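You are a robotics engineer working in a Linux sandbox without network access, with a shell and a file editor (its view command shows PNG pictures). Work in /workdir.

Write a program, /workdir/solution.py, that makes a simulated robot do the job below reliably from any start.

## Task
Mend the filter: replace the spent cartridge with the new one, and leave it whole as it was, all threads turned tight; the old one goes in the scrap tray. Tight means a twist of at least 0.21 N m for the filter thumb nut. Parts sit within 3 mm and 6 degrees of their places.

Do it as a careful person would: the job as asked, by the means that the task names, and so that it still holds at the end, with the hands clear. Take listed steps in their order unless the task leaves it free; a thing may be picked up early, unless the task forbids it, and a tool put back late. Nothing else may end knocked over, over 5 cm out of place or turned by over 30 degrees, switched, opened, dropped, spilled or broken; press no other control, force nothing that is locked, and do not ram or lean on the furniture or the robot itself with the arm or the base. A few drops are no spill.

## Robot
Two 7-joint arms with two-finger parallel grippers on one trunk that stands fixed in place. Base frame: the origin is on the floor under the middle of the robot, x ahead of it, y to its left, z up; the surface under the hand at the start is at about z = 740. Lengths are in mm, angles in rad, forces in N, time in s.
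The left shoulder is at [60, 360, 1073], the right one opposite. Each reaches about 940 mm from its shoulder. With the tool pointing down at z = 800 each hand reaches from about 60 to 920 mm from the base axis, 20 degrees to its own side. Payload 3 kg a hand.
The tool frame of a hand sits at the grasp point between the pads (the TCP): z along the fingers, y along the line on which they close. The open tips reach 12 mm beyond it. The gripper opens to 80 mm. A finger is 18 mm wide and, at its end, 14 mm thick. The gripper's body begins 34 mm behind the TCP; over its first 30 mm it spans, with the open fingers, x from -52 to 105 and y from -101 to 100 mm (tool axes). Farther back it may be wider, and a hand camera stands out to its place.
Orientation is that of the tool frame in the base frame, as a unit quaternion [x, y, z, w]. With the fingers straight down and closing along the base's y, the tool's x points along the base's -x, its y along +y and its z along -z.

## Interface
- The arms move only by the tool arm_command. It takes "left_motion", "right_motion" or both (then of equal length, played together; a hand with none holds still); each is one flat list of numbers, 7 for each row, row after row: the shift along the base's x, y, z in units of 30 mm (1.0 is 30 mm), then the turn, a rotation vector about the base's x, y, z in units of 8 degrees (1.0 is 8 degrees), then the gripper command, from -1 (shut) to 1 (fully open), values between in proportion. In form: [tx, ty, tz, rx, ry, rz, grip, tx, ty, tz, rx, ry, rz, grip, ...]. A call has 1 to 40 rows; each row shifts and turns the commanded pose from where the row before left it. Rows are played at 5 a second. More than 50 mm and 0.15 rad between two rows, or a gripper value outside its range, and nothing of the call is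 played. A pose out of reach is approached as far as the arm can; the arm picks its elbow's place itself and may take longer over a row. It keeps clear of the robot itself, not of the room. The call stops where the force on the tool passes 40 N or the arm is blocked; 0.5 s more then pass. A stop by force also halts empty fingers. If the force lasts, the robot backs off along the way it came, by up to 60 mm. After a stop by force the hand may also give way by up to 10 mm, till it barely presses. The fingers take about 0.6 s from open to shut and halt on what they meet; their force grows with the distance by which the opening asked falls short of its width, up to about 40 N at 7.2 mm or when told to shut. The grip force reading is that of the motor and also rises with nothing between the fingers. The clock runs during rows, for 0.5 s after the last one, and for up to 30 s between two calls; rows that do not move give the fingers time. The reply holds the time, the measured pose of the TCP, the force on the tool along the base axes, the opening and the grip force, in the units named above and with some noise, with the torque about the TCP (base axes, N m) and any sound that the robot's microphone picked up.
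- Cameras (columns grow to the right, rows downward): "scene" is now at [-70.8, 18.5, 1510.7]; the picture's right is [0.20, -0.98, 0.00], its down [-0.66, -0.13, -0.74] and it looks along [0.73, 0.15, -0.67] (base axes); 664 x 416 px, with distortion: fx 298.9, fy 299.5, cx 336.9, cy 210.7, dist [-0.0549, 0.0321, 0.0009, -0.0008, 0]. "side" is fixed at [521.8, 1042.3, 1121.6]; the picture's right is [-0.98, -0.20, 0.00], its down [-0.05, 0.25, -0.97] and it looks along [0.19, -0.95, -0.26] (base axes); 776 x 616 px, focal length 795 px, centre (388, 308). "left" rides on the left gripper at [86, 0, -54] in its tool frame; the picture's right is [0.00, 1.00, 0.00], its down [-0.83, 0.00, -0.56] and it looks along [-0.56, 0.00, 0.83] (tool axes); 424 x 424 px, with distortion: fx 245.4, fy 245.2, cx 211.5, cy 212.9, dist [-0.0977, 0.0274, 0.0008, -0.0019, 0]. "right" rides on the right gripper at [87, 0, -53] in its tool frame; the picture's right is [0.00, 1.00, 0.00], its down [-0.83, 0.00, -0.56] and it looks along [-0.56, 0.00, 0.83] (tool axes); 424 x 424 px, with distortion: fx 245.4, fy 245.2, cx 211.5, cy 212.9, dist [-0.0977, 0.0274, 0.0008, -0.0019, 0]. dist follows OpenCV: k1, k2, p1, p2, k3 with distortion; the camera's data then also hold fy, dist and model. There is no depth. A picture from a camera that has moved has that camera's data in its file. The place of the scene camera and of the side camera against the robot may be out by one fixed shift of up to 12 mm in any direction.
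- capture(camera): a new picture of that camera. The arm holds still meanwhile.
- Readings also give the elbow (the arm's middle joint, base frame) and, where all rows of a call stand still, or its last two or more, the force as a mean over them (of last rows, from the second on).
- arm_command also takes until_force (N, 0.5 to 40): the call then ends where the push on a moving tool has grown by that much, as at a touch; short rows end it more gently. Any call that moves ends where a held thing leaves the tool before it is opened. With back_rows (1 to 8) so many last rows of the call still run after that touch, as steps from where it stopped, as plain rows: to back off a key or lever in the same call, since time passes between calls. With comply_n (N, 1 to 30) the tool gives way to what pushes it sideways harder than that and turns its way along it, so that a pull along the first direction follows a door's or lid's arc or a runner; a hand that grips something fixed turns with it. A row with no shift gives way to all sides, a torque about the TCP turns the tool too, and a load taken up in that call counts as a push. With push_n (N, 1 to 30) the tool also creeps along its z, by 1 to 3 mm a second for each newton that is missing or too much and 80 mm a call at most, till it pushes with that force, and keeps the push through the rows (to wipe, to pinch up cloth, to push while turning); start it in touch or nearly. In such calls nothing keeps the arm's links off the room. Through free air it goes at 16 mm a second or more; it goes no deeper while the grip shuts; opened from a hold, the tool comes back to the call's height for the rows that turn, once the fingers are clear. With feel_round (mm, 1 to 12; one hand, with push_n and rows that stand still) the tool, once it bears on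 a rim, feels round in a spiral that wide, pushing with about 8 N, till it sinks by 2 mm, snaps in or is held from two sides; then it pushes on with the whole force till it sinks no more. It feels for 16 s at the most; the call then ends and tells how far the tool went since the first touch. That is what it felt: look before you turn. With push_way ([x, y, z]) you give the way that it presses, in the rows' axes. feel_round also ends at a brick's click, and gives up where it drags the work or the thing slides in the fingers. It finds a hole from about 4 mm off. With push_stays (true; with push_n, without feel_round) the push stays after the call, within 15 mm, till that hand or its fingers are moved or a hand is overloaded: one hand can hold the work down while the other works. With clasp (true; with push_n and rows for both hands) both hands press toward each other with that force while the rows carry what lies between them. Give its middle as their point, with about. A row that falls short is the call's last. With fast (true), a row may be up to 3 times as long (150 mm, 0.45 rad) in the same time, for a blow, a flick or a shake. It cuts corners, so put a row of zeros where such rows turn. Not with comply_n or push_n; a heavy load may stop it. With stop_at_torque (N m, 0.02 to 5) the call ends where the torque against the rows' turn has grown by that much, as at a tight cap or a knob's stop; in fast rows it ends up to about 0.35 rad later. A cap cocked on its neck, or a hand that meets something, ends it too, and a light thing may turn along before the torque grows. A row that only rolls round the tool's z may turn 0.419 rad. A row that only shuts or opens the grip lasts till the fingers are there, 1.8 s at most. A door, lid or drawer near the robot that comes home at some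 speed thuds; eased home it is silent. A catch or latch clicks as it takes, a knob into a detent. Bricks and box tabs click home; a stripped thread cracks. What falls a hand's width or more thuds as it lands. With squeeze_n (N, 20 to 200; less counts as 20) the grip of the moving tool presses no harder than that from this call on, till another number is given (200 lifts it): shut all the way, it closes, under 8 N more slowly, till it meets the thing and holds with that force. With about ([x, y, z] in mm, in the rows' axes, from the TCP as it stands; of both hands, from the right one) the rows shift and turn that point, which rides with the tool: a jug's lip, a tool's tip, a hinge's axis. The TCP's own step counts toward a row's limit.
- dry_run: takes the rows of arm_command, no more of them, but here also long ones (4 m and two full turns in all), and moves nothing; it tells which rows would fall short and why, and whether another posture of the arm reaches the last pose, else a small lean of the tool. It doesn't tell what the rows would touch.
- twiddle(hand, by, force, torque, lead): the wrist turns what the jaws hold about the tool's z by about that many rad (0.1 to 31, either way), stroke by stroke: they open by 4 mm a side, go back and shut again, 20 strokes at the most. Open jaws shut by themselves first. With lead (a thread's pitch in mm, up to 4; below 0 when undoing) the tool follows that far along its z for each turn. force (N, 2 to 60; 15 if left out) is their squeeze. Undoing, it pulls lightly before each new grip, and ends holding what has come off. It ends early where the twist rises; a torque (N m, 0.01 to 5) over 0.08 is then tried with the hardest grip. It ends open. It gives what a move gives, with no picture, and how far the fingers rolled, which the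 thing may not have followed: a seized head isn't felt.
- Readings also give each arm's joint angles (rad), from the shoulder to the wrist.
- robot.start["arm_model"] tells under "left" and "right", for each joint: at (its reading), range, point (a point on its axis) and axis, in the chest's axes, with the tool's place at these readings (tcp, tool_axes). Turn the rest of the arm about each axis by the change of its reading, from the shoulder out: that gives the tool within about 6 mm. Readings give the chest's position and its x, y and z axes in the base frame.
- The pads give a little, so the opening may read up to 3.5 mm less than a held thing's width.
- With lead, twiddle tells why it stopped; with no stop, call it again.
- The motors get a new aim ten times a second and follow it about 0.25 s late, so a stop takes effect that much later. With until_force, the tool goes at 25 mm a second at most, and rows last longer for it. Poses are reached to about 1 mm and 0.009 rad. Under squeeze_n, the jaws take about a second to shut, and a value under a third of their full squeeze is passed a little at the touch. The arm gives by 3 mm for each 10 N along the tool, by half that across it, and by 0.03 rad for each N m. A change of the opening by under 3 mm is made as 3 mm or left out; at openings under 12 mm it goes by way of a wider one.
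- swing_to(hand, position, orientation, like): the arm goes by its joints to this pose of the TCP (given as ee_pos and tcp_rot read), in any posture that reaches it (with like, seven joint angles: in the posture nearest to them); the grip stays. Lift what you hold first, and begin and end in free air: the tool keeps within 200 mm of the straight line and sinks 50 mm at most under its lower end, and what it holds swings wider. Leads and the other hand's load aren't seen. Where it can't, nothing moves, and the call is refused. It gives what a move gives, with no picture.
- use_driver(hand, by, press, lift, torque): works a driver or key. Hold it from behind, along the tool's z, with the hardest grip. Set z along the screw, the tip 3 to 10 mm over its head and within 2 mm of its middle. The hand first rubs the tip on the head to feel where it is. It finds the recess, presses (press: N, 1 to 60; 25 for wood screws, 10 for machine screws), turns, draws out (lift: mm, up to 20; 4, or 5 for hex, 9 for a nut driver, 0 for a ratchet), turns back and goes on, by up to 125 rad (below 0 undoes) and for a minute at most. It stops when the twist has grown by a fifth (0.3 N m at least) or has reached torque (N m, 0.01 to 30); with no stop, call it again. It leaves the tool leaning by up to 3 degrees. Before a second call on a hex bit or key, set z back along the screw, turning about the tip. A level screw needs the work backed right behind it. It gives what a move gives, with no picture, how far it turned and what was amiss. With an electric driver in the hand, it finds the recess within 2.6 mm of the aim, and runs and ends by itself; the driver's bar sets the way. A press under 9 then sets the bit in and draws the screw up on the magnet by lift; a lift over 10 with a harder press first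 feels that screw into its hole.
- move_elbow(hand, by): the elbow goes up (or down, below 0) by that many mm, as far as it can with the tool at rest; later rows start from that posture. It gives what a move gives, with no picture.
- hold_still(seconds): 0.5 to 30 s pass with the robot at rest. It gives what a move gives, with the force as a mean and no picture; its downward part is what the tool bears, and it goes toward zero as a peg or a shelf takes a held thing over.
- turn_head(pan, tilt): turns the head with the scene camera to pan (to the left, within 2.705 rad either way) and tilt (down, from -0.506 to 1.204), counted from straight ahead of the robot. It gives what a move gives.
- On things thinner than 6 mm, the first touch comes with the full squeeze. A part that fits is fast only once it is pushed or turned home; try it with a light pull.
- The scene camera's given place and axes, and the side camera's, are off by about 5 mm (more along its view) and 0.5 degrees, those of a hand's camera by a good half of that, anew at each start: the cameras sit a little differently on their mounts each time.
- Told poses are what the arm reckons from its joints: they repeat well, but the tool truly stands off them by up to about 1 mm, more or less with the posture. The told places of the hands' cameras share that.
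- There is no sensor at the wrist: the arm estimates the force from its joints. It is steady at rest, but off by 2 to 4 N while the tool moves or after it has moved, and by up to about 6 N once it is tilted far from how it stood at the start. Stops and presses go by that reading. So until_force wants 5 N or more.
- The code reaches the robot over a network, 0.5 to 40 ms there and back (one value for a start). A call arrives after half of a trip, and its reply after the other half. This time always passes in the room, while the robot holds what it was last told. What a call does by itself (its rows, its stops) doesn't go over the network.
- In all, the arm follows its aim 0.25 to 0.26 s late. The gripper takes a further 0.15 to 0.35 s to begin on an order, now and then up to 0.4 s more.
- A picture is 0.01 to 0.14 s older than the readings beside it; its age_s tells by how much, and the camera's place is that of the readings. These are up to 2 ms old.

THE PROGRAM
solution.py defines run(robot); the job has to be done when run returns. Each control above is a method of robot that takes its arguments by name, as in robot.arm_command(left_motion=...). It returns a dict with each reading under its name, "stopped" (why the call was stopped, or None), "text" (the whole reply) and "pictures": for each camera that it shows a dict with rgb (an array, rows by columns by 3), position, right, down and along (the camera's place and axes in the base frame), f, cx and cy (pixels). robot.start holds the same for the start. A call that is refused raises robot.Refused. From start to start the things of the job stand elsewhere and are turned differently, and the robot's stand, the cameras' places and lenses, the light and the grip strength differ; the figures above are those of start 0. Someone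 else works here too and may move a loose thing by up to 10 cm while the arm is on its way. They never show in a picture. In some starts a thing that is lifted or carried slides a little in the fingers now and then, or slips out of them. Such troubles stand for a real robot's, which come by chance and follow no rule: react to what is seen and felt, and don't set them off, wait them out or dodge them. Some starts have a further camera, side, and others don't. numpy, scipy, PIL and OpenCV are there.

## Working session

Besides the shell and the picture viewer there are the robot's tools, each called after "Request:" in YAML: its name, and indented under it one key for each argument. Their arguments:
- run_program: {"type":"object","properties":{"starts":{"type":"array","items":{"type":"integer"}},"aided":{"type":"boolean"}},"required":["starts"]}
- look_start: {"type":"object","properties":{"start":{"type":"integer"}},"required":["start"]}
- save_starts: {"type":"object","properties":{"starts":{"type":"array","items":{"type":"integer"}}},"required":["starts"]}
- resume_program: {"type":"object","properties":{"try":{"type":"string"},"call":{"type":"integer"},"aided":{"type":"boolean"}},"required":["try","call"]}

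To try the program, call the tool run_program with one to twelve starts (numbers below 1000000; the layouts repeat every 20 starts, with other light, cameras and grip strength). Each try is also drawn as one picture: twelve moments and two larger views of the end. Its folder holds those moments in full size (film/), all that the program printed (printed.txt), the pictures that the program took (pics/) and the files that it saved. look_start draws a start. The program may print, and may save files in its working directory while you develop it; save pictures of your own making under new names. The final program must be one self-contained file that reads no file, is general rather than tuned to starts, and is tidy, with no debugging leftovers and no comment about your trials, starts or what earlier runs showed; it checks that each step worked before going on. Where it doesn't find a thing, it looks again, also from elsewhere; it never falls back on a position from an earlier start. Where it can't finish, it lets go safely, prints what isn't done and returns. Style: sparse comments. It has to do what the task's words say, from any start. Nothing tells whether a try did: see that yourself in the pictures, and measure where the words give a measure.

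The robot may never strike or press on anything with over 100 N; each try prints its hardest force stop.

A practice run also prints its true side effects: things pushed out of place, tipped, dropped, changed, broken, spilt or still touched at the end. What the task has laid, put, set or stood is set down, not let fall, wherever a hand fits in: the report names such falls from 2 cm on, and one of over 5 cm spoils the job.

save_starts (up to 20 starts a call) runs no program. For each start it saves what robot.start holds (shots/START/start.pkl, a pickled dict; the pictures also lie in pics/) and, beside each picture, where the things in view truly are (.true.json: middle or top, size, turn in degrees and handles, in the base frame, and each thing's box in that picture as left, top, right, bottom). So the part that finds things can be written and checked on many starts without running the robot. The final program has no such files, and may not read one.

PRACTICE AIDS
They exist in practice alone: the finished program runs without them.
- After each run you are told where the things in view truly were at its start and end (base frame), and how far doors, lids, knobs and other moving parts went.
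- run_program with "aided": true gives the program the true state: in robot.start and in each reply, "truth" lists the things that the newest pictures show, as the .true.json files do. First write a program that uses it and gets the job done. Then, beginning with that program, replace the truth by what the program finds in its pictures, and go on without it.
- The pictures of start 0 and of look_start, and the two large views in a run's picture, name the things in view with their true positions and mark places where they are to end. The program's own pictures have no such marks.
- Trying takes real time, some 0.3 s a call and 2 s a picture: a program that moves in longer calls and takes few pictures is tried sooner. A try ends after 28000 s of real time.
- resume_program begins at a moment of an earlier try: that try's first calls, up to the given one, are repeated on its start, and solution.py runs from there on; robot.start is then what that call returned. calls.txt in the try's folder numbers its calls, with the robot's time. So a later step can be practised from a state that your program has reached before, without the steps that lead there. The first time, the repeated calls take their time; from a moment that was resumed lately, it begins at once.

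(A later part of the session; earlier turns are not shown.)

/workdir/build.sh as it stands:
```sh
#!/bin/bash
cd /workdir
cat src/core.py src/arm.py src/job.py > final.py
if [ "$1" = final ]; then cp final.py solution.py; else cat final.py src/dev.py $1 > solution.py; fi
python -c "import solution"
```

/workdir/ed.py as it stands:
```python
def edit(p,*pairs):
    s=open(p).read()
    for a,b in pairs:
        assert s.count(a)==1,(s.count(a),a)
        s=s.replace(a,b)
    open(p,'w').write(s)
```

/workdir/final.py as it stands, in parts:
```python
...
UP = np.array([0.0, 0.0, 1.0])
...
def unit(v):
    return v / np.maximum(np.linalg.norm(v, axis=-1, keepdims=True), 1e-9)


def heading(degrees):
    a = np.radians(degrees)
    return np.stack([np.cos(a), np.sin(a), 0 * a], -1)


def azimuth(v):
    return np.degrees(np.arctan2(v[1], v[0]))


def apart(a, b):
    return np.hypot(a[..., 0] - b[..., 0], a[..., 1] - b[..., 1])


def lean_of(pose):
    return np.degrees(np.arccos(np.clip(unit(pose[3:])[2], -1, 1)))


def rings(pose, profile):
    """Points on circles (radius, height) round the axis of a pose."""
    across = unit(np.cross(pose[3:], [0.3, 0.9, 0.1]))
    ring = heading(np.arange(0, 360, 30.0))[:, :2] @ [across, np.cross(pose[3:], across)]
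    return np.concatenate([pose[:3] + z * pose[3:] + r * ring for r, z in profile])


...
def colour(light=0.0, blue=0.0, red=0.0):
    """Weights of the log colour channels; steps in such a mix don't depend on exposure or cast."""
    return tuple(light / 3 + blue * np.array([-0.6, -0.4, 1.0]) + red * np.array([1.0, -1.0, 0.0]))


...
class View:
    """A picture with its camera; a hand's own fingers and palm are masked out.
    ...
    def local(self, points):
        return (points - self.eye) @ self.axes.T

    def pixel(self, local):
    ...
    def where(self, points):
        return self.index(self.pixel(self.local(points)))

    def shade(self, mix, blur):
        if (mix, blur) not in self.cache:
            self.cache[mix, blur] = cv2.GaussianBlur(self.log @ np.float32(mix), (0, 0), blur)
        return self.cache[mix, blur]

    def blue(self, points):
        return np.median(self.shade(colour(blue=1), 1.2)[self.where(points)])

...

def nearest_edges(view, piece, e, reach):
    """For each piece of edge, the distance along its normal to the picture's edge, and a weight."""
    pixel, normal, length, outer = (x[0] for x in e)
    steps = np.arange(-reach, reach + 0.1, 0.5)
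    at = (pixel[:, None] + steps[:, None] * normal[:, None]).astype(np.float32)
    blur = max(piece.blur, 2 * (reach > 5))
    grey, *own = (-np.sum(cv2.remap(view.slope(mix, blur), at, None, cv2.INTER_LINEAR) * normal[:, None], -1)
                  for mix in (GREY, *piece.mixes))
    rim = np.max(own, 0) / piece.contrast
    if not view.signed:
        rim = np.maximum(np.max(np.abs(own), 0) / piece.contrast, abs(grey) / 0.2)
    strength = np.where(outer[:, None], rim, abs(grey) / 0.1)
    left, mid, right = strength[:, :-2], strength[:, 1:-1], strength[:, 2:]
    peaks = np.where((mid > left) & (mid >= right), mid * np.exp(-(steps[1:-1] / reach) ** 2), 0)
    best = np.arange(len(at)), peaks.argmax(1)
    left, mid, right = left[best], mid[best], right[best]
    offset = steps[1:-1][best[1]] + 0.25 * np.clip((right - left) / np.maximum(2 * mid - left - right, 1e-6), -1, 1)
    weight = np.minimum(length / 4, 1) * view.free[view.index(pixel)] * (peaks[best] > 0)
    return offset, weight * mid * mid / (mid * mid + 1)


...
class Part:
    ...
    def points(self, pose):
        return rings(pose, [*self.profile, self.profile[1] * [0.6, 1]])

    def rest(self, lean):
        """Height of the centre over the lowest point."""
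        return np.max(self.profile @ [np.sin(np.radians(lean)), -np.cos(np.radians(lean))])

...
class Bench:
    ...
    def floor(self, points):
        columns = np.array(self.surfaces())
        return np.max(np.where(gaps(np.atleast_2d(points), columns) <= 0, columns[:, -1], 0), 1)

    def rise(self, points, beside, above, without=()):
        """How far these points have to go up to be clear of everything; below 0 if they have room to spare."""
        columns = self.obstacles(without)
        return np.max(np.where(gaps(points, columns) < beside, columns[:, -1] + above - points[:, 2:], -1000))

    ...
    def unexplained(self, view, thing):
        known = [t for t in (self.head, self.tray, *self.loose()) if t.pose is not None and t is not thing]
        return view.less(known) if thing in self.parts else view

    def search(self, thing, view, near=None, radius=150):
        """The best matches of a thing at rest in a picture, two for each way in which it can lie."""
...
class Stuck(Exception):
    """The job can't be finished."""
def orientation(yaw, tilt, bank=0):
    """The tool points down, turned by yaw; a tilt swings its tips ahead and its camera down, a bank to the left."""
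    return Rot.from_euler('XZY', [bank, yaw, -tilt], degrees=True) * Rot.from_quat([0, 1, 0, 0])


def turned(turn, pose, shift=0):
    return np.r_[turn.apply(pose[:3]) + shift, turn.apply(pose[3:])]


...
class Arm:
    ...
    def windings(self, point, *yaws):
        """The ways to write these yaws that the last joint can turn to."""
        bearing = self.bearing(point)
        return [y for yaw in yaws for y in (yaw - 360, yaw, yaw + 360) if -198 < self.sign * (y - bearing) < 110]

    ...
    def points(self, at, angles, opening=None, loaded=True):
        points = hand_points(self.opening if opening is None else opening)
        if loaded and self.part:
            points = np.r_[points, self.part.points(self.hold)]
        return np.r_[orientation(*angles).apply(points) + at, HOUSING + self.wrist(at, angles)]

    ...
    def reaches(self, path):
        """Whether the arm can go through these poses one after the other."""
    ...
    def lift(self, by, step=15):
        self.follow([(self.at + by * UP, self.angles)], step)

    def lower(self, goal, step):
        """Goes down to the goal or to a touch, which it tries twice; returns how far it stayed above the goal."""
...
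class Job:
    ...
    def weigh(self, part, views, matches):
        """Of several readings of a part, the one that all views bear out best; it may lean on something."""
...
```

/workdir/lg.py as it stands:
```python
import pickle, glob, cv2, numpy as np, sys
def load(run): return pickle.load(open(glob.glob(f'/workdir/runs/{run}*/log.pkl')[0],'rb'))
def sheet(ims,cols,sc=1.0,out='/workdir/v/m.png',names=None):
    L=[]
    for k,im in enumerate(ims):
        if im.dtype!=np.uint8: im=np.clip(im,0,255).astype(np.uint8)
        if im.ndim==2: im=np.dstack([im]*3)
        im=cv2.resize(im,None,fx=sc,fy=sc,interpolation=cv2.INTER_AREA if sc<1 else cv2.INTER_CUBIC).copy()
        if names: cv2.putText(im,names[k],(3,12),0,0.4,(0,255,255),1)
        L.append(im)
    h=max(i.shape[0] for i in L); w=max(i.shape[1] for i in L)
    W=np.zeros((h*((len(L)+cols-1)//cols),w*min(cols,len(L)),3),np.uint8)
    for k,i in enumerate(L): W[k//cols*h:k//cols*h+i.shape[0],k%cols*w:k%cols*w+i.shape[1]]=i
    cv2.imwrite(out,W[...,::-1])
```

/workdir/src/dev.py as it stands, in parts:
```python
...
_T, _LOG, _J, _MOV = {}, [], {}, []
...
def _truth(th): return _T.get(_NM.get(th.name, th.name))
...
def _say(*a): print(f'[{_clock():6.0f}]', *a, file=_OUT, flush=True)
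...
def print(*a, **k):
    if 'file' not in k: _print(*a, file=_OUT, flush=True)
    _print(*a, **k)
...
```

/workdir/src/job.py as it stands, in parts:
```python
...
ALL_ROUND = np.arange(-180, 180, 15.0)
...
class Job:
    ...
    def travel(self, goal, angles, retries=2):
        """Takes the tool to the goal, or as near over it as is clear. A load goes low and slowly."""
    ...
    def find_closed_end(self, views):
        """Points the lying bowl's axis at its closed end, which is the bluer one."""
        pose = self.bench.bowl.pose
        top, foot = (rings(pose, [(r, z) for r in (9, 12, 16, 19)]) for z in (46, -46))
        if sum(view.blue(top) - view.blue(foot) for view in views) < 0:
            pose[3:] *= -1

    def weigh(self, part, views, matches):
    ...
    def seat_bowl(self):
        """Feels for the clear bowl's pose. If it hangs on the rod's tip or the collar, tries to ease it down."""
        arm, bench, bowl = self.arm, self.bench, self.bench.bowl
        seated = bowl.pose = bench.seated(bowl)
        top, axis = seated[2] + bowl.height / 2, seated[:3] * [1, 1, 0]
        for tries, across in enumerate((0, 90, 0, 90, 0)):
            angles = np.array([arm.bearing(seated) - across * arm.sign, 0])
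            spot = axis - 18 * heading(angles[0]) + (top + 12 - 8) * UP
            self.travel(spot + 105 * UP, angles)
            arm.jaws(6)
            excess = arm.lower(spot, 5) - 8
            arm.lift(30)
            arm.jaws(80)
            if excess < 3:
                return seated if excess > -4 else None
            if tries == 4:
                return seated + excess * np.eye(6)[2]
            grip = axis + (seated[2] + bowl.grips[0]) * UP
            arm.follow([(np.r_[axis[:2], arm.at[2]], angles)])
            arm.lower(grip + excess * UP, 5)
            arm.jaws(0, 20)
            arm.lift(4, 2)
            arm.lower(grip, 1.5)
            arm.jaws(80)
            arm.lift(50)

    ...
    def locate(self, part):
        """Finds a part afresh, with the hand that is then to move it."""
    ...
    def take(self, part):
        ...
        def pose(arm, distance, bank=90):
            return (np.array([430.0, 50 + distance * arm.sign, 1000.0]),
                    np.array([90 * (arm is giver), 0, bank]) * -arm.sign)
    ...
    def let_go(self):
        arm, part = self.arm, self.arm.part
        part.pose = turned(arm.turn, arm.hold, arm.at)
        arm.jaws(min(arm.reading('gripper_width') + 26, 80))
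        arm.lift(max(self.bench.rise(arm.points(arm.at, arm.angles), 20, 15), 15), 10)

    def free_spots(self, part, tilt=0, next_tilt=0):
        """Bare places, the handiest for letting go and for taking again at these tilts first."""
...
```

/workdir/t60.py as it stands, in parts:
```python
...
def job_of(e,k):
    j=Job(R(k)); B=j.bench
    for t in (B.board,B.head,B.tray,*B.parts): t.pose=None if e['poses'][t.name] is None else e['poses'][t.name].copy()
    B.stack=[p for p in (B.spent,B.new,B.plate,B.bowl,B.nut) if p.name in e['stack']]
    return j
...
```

```bash
cd /workdir && cut -c1-200 runs/048_start158/dev.txt
```

```text
[   337] calibrate left [ 2.3 -0.8  0.9] [-0.21, -0.1, 0.05] filter head [652.7   3.6 749. ] lean 90 az 92 err [ -0.3  -0.4 -79. ] true tilt 0
[   345] height_on_rod   0.19 rise 6
[   348] jaws 6 5.6 [636.6  13.6 996.4] [ 1.1 -2.4 -1. ] bowl-head [ 1. -2. 17.] 3 est head err [-0.4 -0.3]
[   355] lower   above 14.1 z 906.1 F [ 1.4 -0.5  2.4]
[   357] jaws 80 79.9 [636.4  13.2 935.8] [ 1.6 -1.5  0.7] bowl-head [ 1. -2. 17.] 4 est head err [-0.4 -0.3]
[   363] jaws 0 57.1 [652.9   4.1 882.4] [ 0.2 -0.9  2.1] bowl-head [ 0. -2. 17.] 3 est head err [-0.4 -0.3]
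[   368] lower   above 6.7 z 882.7 F [ 1.2 -1.7  0.5]
[   369] jaws 80 79.9 [652.2   4.  882.7] [ 1.6 -1.9  0.1] bowl-head [ 0. -2. 17.] 3 est head err [-0.4 -0.3]
[   375] jaws 6 5.0 [662.2  18.8 996.9] [ 0.4 -1.6 -0.5] bowl-head [ 0. -2. 17.] 3 est head err [-0.4 -0.3]
[   383] lower   above 14.1 z 906.1 F [ 0.8 -1.2  1.6]
[   385] jaws 80 79.5 [662.2  19.5 935.9] [ 1.1 -0.8  0.1] bowl-head [ 0. -2. 17.] 3 est head err [-0.4 -0.3]
[   390] jaws 0 57.4 [652.7   3.7 882.2] [2.2 0.  1. ] bowl-head [ 0. -2. 17.] 3 est head err [-0.4 -0.3]
[   396] lower   above 5.8 z 881.8 F [ 1.8 -0.6 -0.3]
[   397] jaws 80 79.9 [652.6   4.1 881.8] [ 1.5 -0.5 -0.4] bowl-head [ 0. -2. 17.] 4 est head err [-0.4 -0.3]
[   398] ELBOW left [ 312.  308. 1274.] [ 284.  264. 1290.]
[   404] jaws 6 5.6 [637.2  13.8 996.9] [ 1.1 -0.9  0.3] bowl-head [ 0. -2. 17.] 4 est head err [-0.4 -0.3]
[   411] lower   above 14.0 z 906.0 F [ 0.7 -0.4 -0.2]
[   414] jaws 80 79.9 [636.4  13.  935.9] [ 0.5 -0.2 -0.2] bowl-head [ 1. -2. 17.] 4 est head err [-0.4 -0.3]
[   419] jaws 0 57.4 [652.9   3.8 882. ] [ 0.6 -0.2  0.2] bowl-head [ 0. -2. 17.] 3 est head err [-0.4 -0.3]
[   424] lower   above 5.8 z 881.8 F [ 1.3 -0.8 -0.5]
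[   425] jaws 80 79.9 [652.4   3.2 882. ] [ 1.  -1.4  1.7] bowl-head [ 1. -1. 17.] 3 est head err [-0.4 -0.3]
[   431] jaws 6 5.9 [661.8  19.3 996.7] [ 0.  -0.8  1.8] bowl-head [ 1. -1. 17.] 3 est head err [-0.4 -0.3]
[   438] lower   above 14.1 z 906.1 F [ 0.3 -0.4  0.7]
[   441] jaws 80 79.9 [661.5  19.2 936.2] [ 0.6 -1.4  0.5] bowl-head [ 1. -1. 17.] 3 est head err [-0.4 -0.3]
[   447] jaws 0 57.4 [652.1   3.4 882.1] [ 1.6 -1.7  0.6] bowl-head [ 1. -1. 17.] 3 est head err [-0.4 -0.3]
[   452] lower   above 5.6 z 881.6 F [ 0.8 -1.  -0.1]
[   453] jaws 80 79.9 [652.6   3.8 881.6] [ 0.8 -0.7  0.2] bowl-head [-1.  0. 12.] 0 est head err [-0.4 -0.3]
[   459] jaws 6 5.9 [636.8  13.  996.9] [ 0.9 -1.1  1. ] bowl-head [-1.  0. 12.] 0 est head err [-0.4 -0.3]
[   467] lower   above 8.4 z 900.4 F [-0.4 -1.2 -0.4]
[   470] jaws 80 79.9 [637.1  13.2 930.7] [ 1.2 -0.5  0.1] bowl-head [ 0.  0. 12.] 0 est head err [-0.4 -0.3]
[   470] examine_rod #29 True bowl [652.6   3.7 839.5] lean 0 az 0 err [-0.4 -0.3 -0.5] true tilt 0 head [652.6   3.7]
The filter has its new cartridge and is tight; the spent one is in the scrap tray.
cpu 4 pics 29
```

```bash
cd /workdir && python - <<'E'
from ed import edit
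edit('src/job.py',
('''        """Feels for the clear bowl's pose. If it hangs on the rod's tip or the collar, tries to ease it down."""''',
 '''        """Feels how high the clear bowl sits. If it hangs on the rod's tip, centres it and lets it down first."""'''),
('''            if tries == 4:
''','''            if excess < 10 or tries == 4:
'''),
('''            arm.lift(4, 2)
''',''))
E
./build.sh; sed -n '/def seat_bowl/,/def lookouts/p' src/job.py
```

```text
    def seat_bowl(self):
        """Feels how high the clear bowl sits. If it hangs on the rod's tip, centres it and lets it down first."""
        arm, bench, bowl = self.arm, self.bench, self.bench.bowl
        seated = bowl.pose = bench.seated(bowl)
        top, axis = seated[2] + bowl.height / 2, seated[:3] * [1, 1, 0]
        for tries, across in enumerate((0, 90, 0, 90, 0)):
            angles = np.array([arm.bearing(seated) - across * arm.sign, 0])
            spot = axis - 18 * heading(angles[0]) + (top + 12 - 8) * UP
            self.travel(spot + 105 * UP, angles)
            arm.jaws(6)
            excess = arm.lower(spot, 5) - 8
            arm.lift(30)
            arm.jaws(80)
            if excess < 3:
                return seated if excess > -4 else None
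            if excess < 10 or tries == 4:
                return seated + excess * np.eye(6)[2]
            grip = axis + (seated[2] + bowl.grips[0]) * UP
            arm.follow([(np.r_[axis[:2], arm.at[2]], angles)])
            arm.lower(grip + excess * UP, 5)
            arm.jaws(0, 20)
            arm.lower(grip, 1.5)
            arm.jaws(80)
            arm.lift(50)

    def lookouts(self, yaw):
```

Request:
resume_program:
  try: "046_start158"
  call: 82
  aided: true

```text
start 158: the program ran to its end; ended at 792 s after 310 calls; force stops 0; side effects: none; picture: runs/049_start158/film.png
truly, at the start (base frame, mm): filter head middle [653.0, 4.0, 828.0], turned -88.0 degrees; new cartridge middle [599.0, -251.0, 786.0], turned 34.0 degrees; pressure plate middle [653.0, 4.0, 874.0], turned -88.0 degrees; filter bowl middle [653.0, 4.0, 840.0], turned -88.0 degrees; filter thumb nut middle [653.0, 4.0, 896.0], turned -88.0 degrees; spent cartridge middle [653.0, 4.0, 828.0], turned -88.0 degrees; scrap top [581.0, 176.0, 753.0], turned -84.0 degrees; scrap tray middle [581.0, 176.0, 764.0], turned -84.0 degrees; filter parts board middle [642.0, -18.0, 744.0], turned -84.0 degrees
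truly, at the end (base frame, mm): filter head middle [653.0, 4.0, 828.0], turned -89.0 degrees; new cartridge middle [599.0, -251.0, 786.0], turned 34.0 degrees; pressure plate middle [653.0, 3.0, 874.0], turned -89.0 degrees; filter bowl middle [427.0, 37.0, 769.0], turned -75.0 degrees; filter thumb nut middle [474.0, -115.0, 748.0], turned -27.0 degrees; spent cartridge middle [653.0, 4.0, 828.0], turned -89.0 degrees; scrap top [581.0, 176.0, 753.0], turned -84.0 degrees
Setback: the bowl slipped out
Stopped, because it does not stay in place. Not done: take off the bowl; take off the pressure plate; put the spent cartridge in the scrap tray; fit the new cartridge; fit the pressure plate; fit the bowl; screw the thumb nut tight; see that the spent cartridge is still in the tray
cpu 60 pics 73
```

```bash
cd /workdir && cut -c1-170 runs/049_start158/dev.txt | head -60
```

```text
[   337] calibrate left [ 2.3 -0.9  1.3] [-0.23, -0.07, 0.15] filter head [652.6   3.4 749. ] lean 90 az 92 err [ -0.4  -0.6 -79. ] true tilt 0
[   345] height_on_rod   0.03 rise 0
[   345] height_on_rod   0.03 rise 0
[   345] examine_rod #11 False thumb nut: none head [652.6   3.4]
[   355] weigh   0.73 lean 0
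[   355] examine #14 True thumb nut [ 473.1 -115.3  748. ] lean 0 az 0 err [-0.9 -0.3  0. ] true tilt 0
[   364] height_on_rod   0.17 rise 7
[   374] lower   above 14.0 z 906.0 F [ 1.7 -0.9  0.6]
[   377] examine_rod #17 True bowl [652.5   3.6 845.5] lean 0 az 0 err [-1.5  1.6  0.5] true tilt 4 head [652.5   3.6]
[   377] choose_grasp   left [652.5   3.6 882. ] [0. 0.] open 80
[   384] placing   [455.3  49.1 825.2] [ 0.  -0.1]
[   386]   stop: arm_command stopped in row 14 (left hand): the held thing left the tool; the commanded pose is now the measured one [555.3, 19.6, 929.6] [1.2, -0.6, 0.7]
Setback: the bowl slipped out
[   400] weigh   0.58 lean 90
[   400] examine #21 True bowl [478.6  80.7 769. ] lean 90 az 175 err [ 4.6 -0.3 -5. ] true tilt 97
[   400] choose_grasp   left [469.   81.6 769. ] [-4.8  0. ] open 80
[   406] lower   above 0.3 z 769.3 F [ 2.2 -1.5  2.1]
[   408] placing   [434.4  48.2 769.3] [-165.    -0.2]
[   421] lower   above 15.3 z 768.6 F [ 0.6 -0.1 -0.2]
[   425] ELBOW left [ 268.  361. 1324.] [ 224.  297. 1348.]
[   437] weigh   0.60 lean 90
[   437] examine #26 True bowl [424.7  47.9 769. ] lean 90 az -165 err [-2.3  1.9  0. ] true tilt 90
[   437] choose_grasp   left [415.3  45.5 769. ] [14.7  0. ] open 80
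[   444] placing   [434.9  48.4 768.9] [-165.    0.]
[   457] lower   above 16.1 z 769.0 F [ 1.2 -0.1  0.6]
[   461] ELBOW left [ 270.  362. 1323.] [ 224.  297. 1348.]
[   473] weigh   0.65 lean 90
[   473] examine #31 True bowl [425.3  41.6 769. ] lean 90 az -165 err [ 1.3 -2.4  0. ] true tilt 90
[   473] choose_grasp   left [415.9  39.  769. ] [15.4  0. ] open 80
[   480] placing   [434.9  48.4 768.6] [-165.     0.1]
[   493] lower   above 15.8 z 768.4 F [-0.4 -1.6  0.1]
[   497] ELBOW left [ 270.  361. 1323.] [ 223.  296. 1349.]
[   509] weigh   0.62 lean 90
[   509] examine #36 True bowl [424.8  45.4 769. ] lean 90 az -164 err [ 0.8 -3.6  0. ] true tilt 90
[   509] choose_grasp   left [415.4  42.8 769. ] [15.5  0. ] open 80
[   517] placing   [434.8  48.4 768.7] [-165.    0.]
[   527] lower   above 37.0 z 789.7 F [ 1.4 -0.1 -0.2]
[   531] ELBOW left [ 261.  372. 1330.] [ 215.  311. 1356.]
[   544] weigh   0.70 lean 90
[   544] examine #41 True bowl [428.2  42.5 769. ] lean 90 az -165 err [ 0.2 -1.5  0. ] true tilt 90
[   544] choose_grasp   left [418.8  39.9 769. ] [15.1  0. ] open 80
[   552] placing   [434.7  48.3 768.9] [-165.    0.]
[   564] lower   above 16.2 z 769.1 F [0.5 0.1 0. ]
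[   568] ELBOW left [ 286.  387. 1307.] [ 213.  282. 1351.]
[   580] weigh   0.62 lean 90
[   580] examine #46 True bowl [427.8  35.6 769. ] lean 90 az -164 err [ 0.8 -3.4  0. ] true tilt 90
[   580] choose_grasp   left [418.4  32.9 769. ] [15.8  0. ] open 80
[   588] placing   [435.   48.4 769. ] [-165.     0.1]
[   600] lower   above 15.9 z 768.9 F [ 0.4 -0.9 -0.2]
[   604] ELBOW left [ 263.  350. 1329.] [ 233.  310. 1345.]
[   616] weigh   0.70 lean 90
[   616] examine #51 True bowl [424.   49.9 769. ] lean 90 az -162 err [ 2.  -0.1  0. ] true tilt 90
[   616] choose_grasp   left [414.8  46.9 769. ] [17.8  0. ] open 80
[   623] placing   [434.9  48.4 768.8] [-165.    0.]
[   636] lower   above 16.0 z 768.8 F [ 0.3 -0.8  0.8]
[   640] ELBOW left [ 286.  389. 1307.] [ 211.  280. 1352.]
[   653] weigh   0.62 lean 90
[   653] examine #56 True bowl [423.9  49.5 769. ] lean 90 az -165 err [-2.1  1.5  0. ] true tilt 90
[   653] choose_grasp   left [414.5  46.9 769. ] [15.2  0. ] open 80
[   660] placing   [434.7  48.3 769.1] [-165.     0.1]
```

```bash
cd /workdir && python - <<'E'
from lg import *
L=load('049_start158')
ims=[];nm=[]
for k in (19,20,24,25,29,30,34,35):
    ims.append(L[k]['pic']['rgb'][20:330,57:367]); nm.append(f"{k} {L[k]['tag'][:14]}")
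    print(k,L[k]['all']['filter bowl'])
sheet(ims,4,1.15,names=nm)
E
grep -l find_closed_end *.py
```

```text
19 {'name': 'filter bowl', 'centre': [474.0, 81.0, 774.0], 'size': [58.0, 58.0, 97.0], 'yaw': -130.0, 'tilt': 97, 'foot_top_z': [734.0, 814.0]}
20 {'name': 'filter bowl', 'centre': [474.0, 81.0, 774.0], 'size': [58.0, 58.0, 97.0], 'yaw': -130.0, 'tilt': 97, 'foot_top_z': [734.0, 814.0]}
24 {'name': 'filter bowl', 'centre': [427.0, 46.0, 769.0], 'size': [58.0, 58.0, 97.0], 'yaw': 103.0, 'tilt': 90, 'foot_top_z': [735.0, 803.0]}
25 {'name': 'filter bowl', 'centre': [427.0, 46.0, 769.0], 'size': [58.0, 58.0, 97.0], 'yaw': 103.0, 'tilt': 90, 'foot_top_z': [735.0, 803.0]}
29 {'name': 'filter bowl', 'centre': [424.0, 44.0, 769.0], 'size': [58.0, 58.0, 97.0], 'yaw': -76.0, 'tilt': 90, 'foot_top_z': [739.0, 799.0]}
30 {'name': 'filter bowl', 'centre': [424.0, 44.0, 769.0], 'size': [58.0, 58.0, 97.0], 'yaw': -76.0, 'tilt': 90, 'foot_top_z': [739.0, 799.0]}
34 {'name': 'filter bowl', 'centre': [424.0, 49.0, 769.0], 'size': [58.0, 58.0, 97.0], 'yaw': 105.0, 'tilt': 90, 'foot_top_z': [736.0, 803.0]}
35 {'name': 'filter bowl', 'centre': [424.0, 49.0, 769.0], 'size': [58.0, 58.0, 97.0], 'yaw': 105.0, 'tilt': 90, 'foot_top_z': [736.0, 803.0]}
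final.py
final_v1.py
keep_v1.py
solution.py
```

View /workdir/v/m.png

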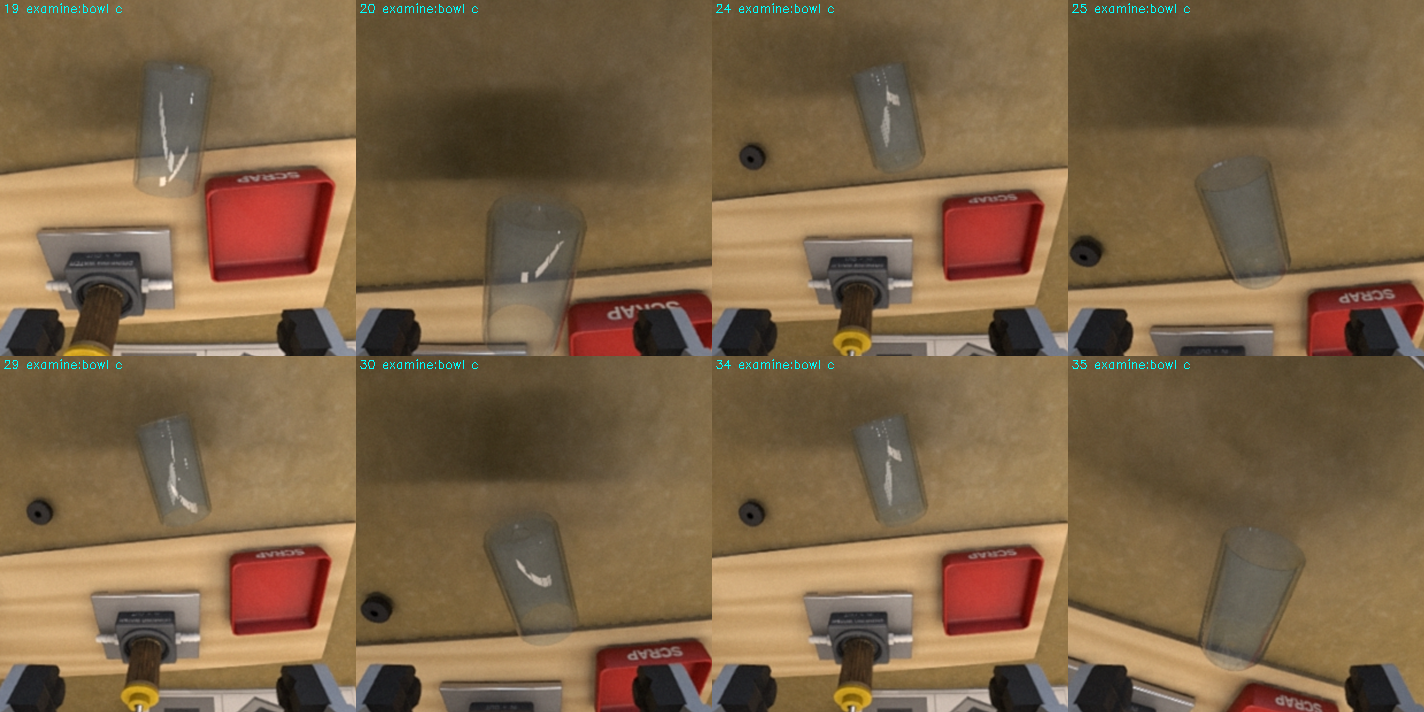

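```bash
cd /workdir && cat t60.py | head -40; cat > t70.py <<'E'
import pickle, glob, numpy as np, sys
import final as F
out=[]
for f in sorted(glob.glob('runs/*/log.pkl')):
    try: L=pickle.load(open(f,'rb'))
    except Exception as e: continue
    for k in range(1,len(L)):
        a,b=L[k-1],L[k]
        if not (isinstance(b,dict) and 'poses' in b and b.get('tag','').startswith('examine:bowl') and a['tag'].startswith('examine:bowl')): continue
        p=b['poses'].get('bowl')
        if p is None or not 30<F.lean_of(p)<150 or a['hand']!=b['hand']: continue
        t=b['all'].get('filter bowl')
        if t and not 60<t['tilt']<120: continue
        if out and out[-1][0]==f and out[-1][1]==k-1: continue
        out.append((f,k,a,b))
print(len(out)); pickle.dump(out,open('lying.pkl','wb'))
import collections; print(collections.Counter(o[0].split('/')[1] for o in out))
E
python t70.py
```

```text
from t38 import *
from lg import load
def job_of(e,k):
    j=Job(R(k)); B=j.bench
    for t in (B.board,B.head,B.tray,*B.parts): t.pose=None if e['poses'][t.name] is None else e['poses'][t.name].copy()
    B.stack=[p for p in (B.spent,B.new,B.plate,B.bowl,B.nut) if p.name in e['stack']]
    return j
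if __name__=='__main__':
    L=load('043_start12'); e=L[43]; j=job_of(e,12); b=j.bench
    print(e['tag'],{k:None if v is None else v[:3].round() for k,v in e['poses'].items()})
    for arm in j.arms:
        print(arm.side,[(g.angles.tolist(),round(g.cost)) for g,_ in zip(j.clear_grasps(arm,b.new,b.new.pose),range(6))])
    print(pick(j,b.new)); arm=j.arm; print(j.upright_tilt(),release_tilt(b.new,j.upright_tilt()))
    for spot in j.free_spots(b.new,35,45):
        out=[]
        for yaw in sorted(arm.windings(spot,*ALL_ROUND),key=lambda y:arm.awkward(spot,y,35))[:12]:
            ang=np.array([yaw,35]); pose=turned(orientation(*ang),arm.hold); at=np.r_[spot[:2],740+37.5]-pose[:3]
            out.append((int(yaw),round(b.rise(arm.points(at,ang,62,False),6,0),1),int(arm.spans(at,ang))))
        print(spot[:2],out[:8])
26
Counter({'049_start158': 11, '043_start10': 6, '016_start15': 3, '026_start17': 2, '043_start3': 2, '022_start18': 1, '043_start6': 1})
```

```bash
cd /workdir && cat > t71.py <<'E'
from t60 import *
import pickle, cv2
from lg import sheet
import final as F
out=pickle.load(open('lying.pkl','rb')); res=[]
for f,k,a,b in out:
    j=job_of(b,0); B=j.bench; part=B.bowl
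    views=[View(e['pic'],np.zeros(6) if e['mount'] is None else e['mount'],e['w']) for e in (a,b)]
    guess=part.pose
    matches=B.search(part,views[0],guess)
    vs=[B.unexplained(v,part) for v in views]
    matches=[m for m in matches if apart(m.pose,guess)<30]+B.search(part,vs[1],guess,30)
    s,pose=j.weigh(part,vs,matches)
    if not 30<lean_of(pose)<150 or s<0.4: continue
    res.append((f,k,a,b,pose,s))
pickle.dump(res,open('lying2.pkl','wb')); print(len(res))
E
time python t71.py
cat > t72.py <<'E'
from t60 import *
import pickle, cv2, sys
from lg import sheet
res=pickle.load(open(sys.argv[1] if len(sys.argv)>1 else 'lying2.pkl','rb'))
def old(views,pose):
    top, foot = (rings(pose, [(r, z) for r in (9, 12, 16, 19)]) for z in (46, -46))
    return sum(view.blue(top) - view.blue(foot) for view in views)
def step(view,pose,end):
    axis=pose[3:]*end; c=pose[:3]+48.5*axis
    sight=unit(view.eye-c); inward=-unit(axis-(axis@sight)*sight)
    up=unit(sight-(sight@axis)*axis); side=np.cross(axis,up)
    sgn=np.sign(up@inward)
    a=np.radians(np.arange(-55,56,5.0))
    arc=c+26*(sgn*np.cos(a)[:,None]*up+np.sin(a)[:,None]*side)
    sh=view.shade(colour(blue=1),1.0)
    prof=np.array([sh[view.where(arc+d*inward)] for d in np.arange(-10,10.1,1)])
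    free=np.all([view.free[view.where(arc+d*inward)] for d in (-8,8)],0)
    if free.sum()<8: return 0,0
    prof=prof[:,free]
    st=[np.median(prof[i+2:i+6].mean(0)-prof[i-5:i-1].mean(0)) for i in range(5,16)]
    return max(st), abs(axis@sight)*52
if __name__=='__main__':
  ims=[];nm=[]
  for n,(f,k,a,b,pose,s,*lab) in enumerate(res):
    views=[View(e['pic'],np.zeros(6) if e['mount'] is None else e['mount'],e['w']) for e in (a,b)]
    print(n,f.split('/')[1],k,f'{s:.2f} old {old(views,pose):+.2f}',' '.join(f'{end:+d}:'+','.join('%.2f(%d)'%step(v,pose,end) for v in views) for end in (1,-1)),lab)
    v=views[1]; im=np.array(b['pic']['rgb']).copy(); c=v.pixel(v.local(pose[:3])); t=v.pixel(v.local(pose[:3]+70*pose[3:]))
    cv2.circle(im,tuple(int(x) for x in t),3,(255,0,0),-1)
    im=np.pad(im,((110,110),(110,110),(0,0))); x,y=np.clip(c,0,423).astype(int); ims.append(im[y:y+220,x:x+220]); nm.append(str(n))
  sheet(ims,7,0.95,names=nm)
E
python t72.py
```

```text
26
0 016_start15 20 0.76 old -0.02 +1:0.13(9),0.12(14) -1:0.23(4),0.27(3) []
1 016_start15 25 0.75 old -0.01 +1:0.22(5),0.28(3) -1:0.13(9),0.12(15) []
2 016_start15 30 0.80 old +0.05 +1:0.04(20),0.06(37) -1:0.29(4),0.10(23) []
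3 022_start18 71 0.68 old +0.07 +1:0.11(9),0.14(10) -1:0.11(10),0.07(14) []
4 026_start17 83 0.74 old -0.12 +1:0.11(12),0.14(41) -1:0.13(7),0.07(26) []
5 026_start17 88 0.56 old +0.01 +1:0.22(2),0.09(18) -1:0.08(17),0.10(32) []
6 043_start10 73 0.68 old +0.13 +1:0.22(2),0.04(19) -1:0.09(18),0.09(34) []
7 043_start10 78 0.72 old -0.05 +1:0.04(17),0.02(34) -1:0.29(3),0.08(19) []
8 043_start10 83 0.72 old -0.25 +1:0.11(18),0.13(34) -1:0.26(3),0.05(19) []
9 043_start10 88 0.69 old -0.03 +1:0.05(17),0.03(34) -1:0.29(3),0.10(19) []
10 043_start10 93 0.73 old -0.23 +1:0.10(18),0.13(35) -1:0.26(2),0.04(20) []
11 043_start10 98 0.68 old -0.06 +1:0.28(3),0.11(17) -1:0.04(17),0.02(32) []
12 043_start3 73 0.70 old +0.21 +1:0.27(1),0.03(25) -1:0.11(16),0.13(40) []
13 043_start3 78 0.78 old +0.32 +1:0.23(1),0.02(26) -1:0.12(20),0.15(41) []
14 043_start6 81 0.66 old +0.26 +1:0.26(2),0.06(22) -1:0.13(19),0.11(37) []
15 049_start158 20 0.58 old -0.34 +1:0.11(23),0.11(41) -1:0.22(4),0.04(28) []
16 049_start158 25 0.60 old +0.03 +1:0.30(2),0.10(19) -1:0.06(18),0.05(34) []
17 049_start158 30 0.65 old +0.25 +1:0.25(2),0.06(19) -1:0.12(18),0.13(34) []
18 049_start158 35 0.62 old -0.11 +1:0.07(19),0.04(37) -1:0.29(3),0.10(22) []
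19 049_start158 40 0.70 old +0.25 +1:0.24(1),0.04(22) -1:0.12(18),0.12(37) []
20 049_start158 45 0.62 old -0.09 +1:0.07(18),0.05(37) -1:0.29(2),0.10(22) []
21 049_start158 50 0.70 old -0.32 +1:0.13(18),0.14(37) -1:0.27(2),0.04(22) []
22 049_start158 55 0.62 old +0.05 +1:0.29(2),0.10(19) -1:0.06(18),0.05(34) []
23 049_start158 60 0.70 old +0.29 +1:0.28(2),0.04(22) -1:0.12(20),0.13(37) []
24 049_start158 65 0.58 old +0.04 +1:0.30(3),0.10(22) -1:0.06(20),0.04(37) []
25 049_start158 70 0.69 old +0.25 +1:0.24(2),0.04(22) -1:0.11(18),0.14(37) []
real	0m46.379s
user	0m44.540s
sys	0m1.537s
```

View /workdir/v/m.png

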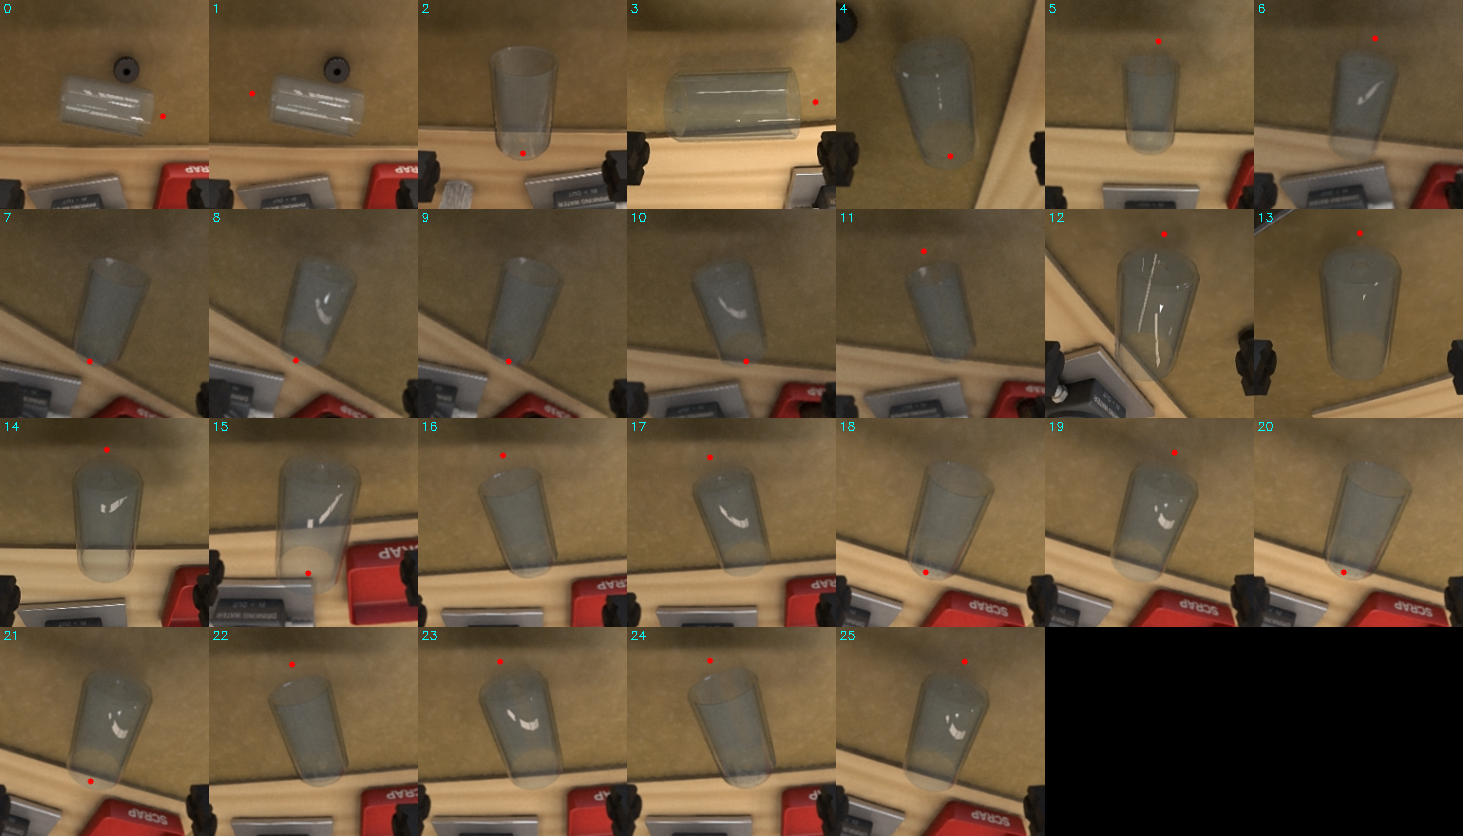

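```bash
cd /workdir && python - <<'E'
from ed import edit
edit('src/core.py',
('''def nearest_edges(view, piece, e, reach):''','''def open_foot(view, pose):
    """Evidence that the lying bowl is open at this pose's foot: one wall tints the view there, two do beside it."""
    axis, end = pose[3:], pose[:3] - 48.5 * pose[3:]
    sight = unit(end - view.eye)
    facing = axis @ sight
    near = unit(facing * axis - sight) * np.sign(facing)
    arc = end + 26 * heading(np.arange(-55, 56, 5))[:, :2] @ [near, np.cross(axis, near)]
    at = view.where(arc + np.arange(-10, 11)[:, None, None] * unit(axis - facing * sight))
    tint = view.shade(colour(blue=1), 1.2)[at]
    step = max(np.median(tint[k + 2:k + 6].mean(0) - tint[k - 5:k - 1].mean(0)) for k in range(5, 16))
    return np.clip(5 * abs(facing) - 1.2, 0, 1) * (view.free[at].mean() > 0.7) * (step - 0.085)


def nearest_edges(view, piece, e, reach):'''))
edit('src/job.py',
('''        """Points the lying bowl's axis at its closed end, which is the bluer one."""
        pose = self.bench.bowl.pose
        top, foot = (rings(pose, [(r, z) for r in (9, 12, 16, 19)]) for z in (46, -46))
        if sum(view.blue(top) - view.blue(foot) for view in views) < 0:
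            pose[3:] *= -1
''','''        """Points the lying bowl's axis at its closed end; in doubt away from the robot, as it is easily stood up."""
        bowl = self.bench.bowl
        bowl.pose = max((bowl.pose, bowl.pose * [1, 1, 1, -1, -1, -1]),
                        key=lambda pose: sum(open_foot(view, pose) for view in views) + 0.005 * pose[3])
'''))
E
./build.sh && awk 'length>120' final.py; cat > t73.py <<'E'
from t60 import *
import pickle, sys
res=pickle.load(open('lying2.pkl','rb'))
for n,(f,k,a,b,pose,s) in enumerate(res):
    views=[View(e['pic'],np.zeros(6) if e['mount'] is None else e['mount'],e['w']) for e in (a,b)]
    sc=[sum(open_foot(v,p) for v in views) for p in (pose,pose*[1,1,1,-1,-1,-1])]
    print(n,f'{sc[0]-sc[1]:+.3f}',end=' | ')
E
head -5 t38.py; python t73.py
```

```text
import sys; sys.path.insert(0,'/workdir')
from final import *
import final, pickle, json, glob
np.set_printoptions(precision=1,suppress=True,linewidth=200)
class R:
0 -0.008 | 1 +0.007 | 2 +0.085 | 3 -0.002 | 4 -0.066 | 5 +0.006 | 6 +0.033 | 7 +0.076 | 8 -0.072 | 9 +0.083 | 10 -0.076 | 11 -0.104 | 12 +0.111 | 13 +0.156 | 14 +0.087 | 15 -0.096 | 16 -0.064 | 17 +0.074 | 18 +0.064 | 19 +0.098 | 20 +0.063 | 21 -0.118 | 22 -0.062 | 23 +0.104 | 24 -0.078 | 25 +0.107 | 
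```

```bash
cd /workdir && cat > tip.py <<'E'
def _steps(self):
    b = self.bench; rng = random.Random(str(self.robot.start['left_ee_pos']))
    def tip():
        bowl = b.bowl
        self.locate(bowl); self.take(bowl); arm = self.arm
        spots = self.free_spots(bowl)
        for _ in range(200):
            spot = spots[rng.randrange(9)] + [rng.uniform(-30, 30), rng.uniform(-30, 30), 0]
            yaw = rng.choice(arm.windings(spot, *ALL_ROUND)); angles = np.array([yaw, -48.0])
            pose = turned(orientation(*angles), arm.hold)
            at = np.r_[spot[:2], b.floor(spot) + bowl.rest(lean_of(pose)) + 2] - pose[:3]
            if b.rise(arm.points(at, angles, 80), 6, 0) < 0.5 and arm.reaches([(at + 60 * UP, angles), (at, angles)]): break
        else: raise Stuck('no tip pose')
        self.travel(at, angles); arm.lower(at, 3); self.let_go()
        _J['az'] = azimuth(pose[3:]); _J['n0'] = _J['n']['bowl']; _say('TIPPED az', round(_J['az']))
        return True
    def report():
        self.locate(b.bowl)
        print('stood: takes', _J['n']['bowl'] - _J['n0'], 'tilt', _truth(b.bowl)['tilt'], 'ends', _J.pop('ends', None))
        return True
    return [('nut', self.take_off, b.nut), ('bowl', self.take_off, b.bowl)] + 3 * [('tip', tip), ('bowl', self.take_off, b.bowl), ('rep', report)]
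Job.steps = _steps
_fce = Job.find_closed_end
def _f(self, views):
    _fce(self, views); p = self.bench.bowl.pose
    sc = sum(open_foot(v, p) - open_foot(v, p * [1, 1, 1, -1, -1, -1]) for v in views)
    _J.setdefault('ends', []).append(f"{_J.get('az', 999):.0f}>{azimuth(p[3:]):.0f}({sc:.3f})")
Job.find_closed_end = _f
_lg = Job.let_go
def _l(self):
    part = self.arm.part; _lg(self)
    if part is self.bench.bowl: _J['az'] = azimuth(part.pose[3:])
Job.let_go = _l
E
./build.sh tip.py
```

```text
(no output)
```

Request:
run_program:
  starts: [158,10]
  aided: true

```text
start 158: the program ran to its end; ended at 587 s after 262 calls; force stops 0; side effects: none; picture: runs/050_start158/film.png
truly, at the start (base frame, mm): filter head middle [653.0, 4.0, 828.0], turned -88.0 degrees; new cartridge middle [599.0, -251.0, 786.0], turned 34.0 degrees; pressure plate middle [653.0, 4.0, 874.0], turned -88.0 degrees; filter bowl middle [653.0, 4.0, 840.0], turned -88.0 degrees; filter thumb nut middle [653.0, 4.0, 896.0], turned -88.0 degrees; spent cartridge middle [653.0, 4.0, 828.0], turned -88.0 degrees; scrap top [581.0, 176.0, 753.0], turned -84.0 degrees; scrap tray middle [581.0, 176.0, 764.0], turned -84.0 degrees; filter parts board middle [642.0, -18.0, 744.0], turned -84.0 degrees
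truly, at the end (base frame, mm): filter head middle [653.0, 4.0, 828.0], turned -88.0 degrees; new cartridge middle [599.0, -251.0, 786.0], turned 34.0 degrees; pressure plate middle [653.0, 4.0, 874.0], turned -88.0 degrees; filter bowl middle [454.0, 34.0, 789.0], turned -20.0 degrees; filter thumb nut middle [473.0, -116.0, 748.0], turned -27.0 degrees; spent cartridge middle [653.0, 4.0, 828.0], turned -88.0 degrees; scrap top [581.0, 176.0, 753.0], turned -84.0 degrees
stood: takes 1 tilt 0 ends ['135>137(0.077)']
stood: takes 1 tilt 0 ends ['-75>-74(0.078)']
stood: takes 1 tilt 0 ends ['30>29(0.065)']
The filter has its new cartridge and is tight; the spent one is in the scrap tray.
cpu 62 pics 63

start 10: the program ran to its end; ended at 693 s after 332 calls; force stops 0; side effects: none; picture: runs/050_start10/film.png
truly, at the start (base frame, mm): filter head middle [674.0, 65.0, 828.0], turned -76.0 degrees; new cartridge middle [585.0, -197.0, 786.0], turned 78.0 degrees; pressure plate middle [674.0, 65.0, 874.0], turned -76.0 degrees; filter bowl middle [674.0, 65.0, 840.0], turned -76.0 degrees; filter thumb nut middle [674.0, 65.0, 896.0], turned -76.0 degrees; spent cartridge middle [674.0, 65.0, 828.0], turned -76.0 degrees; scrap top [664.0, 237.0, 753.0], turned -99.0 degrees; scrap tray middle [664.0, 237.0, 764.0], turned -99.0 degrees
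truly, at the end (base frame, mm): filter head middle [674.0, 65.0, 828.0], turned -76.0 degrees; new cartridge middle [585.0, -197.0, 786.0], turned 78.0 degrees; pressure plate middle [673.0, 65.0, 874.0], turned -76.0 degrees; filter bowl middle [506.0, 122.0, 789.0], turned -161.0 degrees; filter thumb nut middle [477.0, -70.0, 748.0], turned -15.0 degrees; spent cartridge middle [673.0, 65.0, 828.0], turned -76.0 degrees; scrap top [664.0, 237.0, 753.0], turned -99.0 degrees
stood: takes 1 tilt 0 ends ['-15>-14(0.114)']
stood: takes 1 tilt 0 ends ['60>58(0.047)']
stood: takes 2 tilt 0 ends ['150>152(0.159)', '0>0(0.105)']
The filter has its new cartridge and is tight; the spent one is in the scrap tray.
cpu 62 pics 74
```

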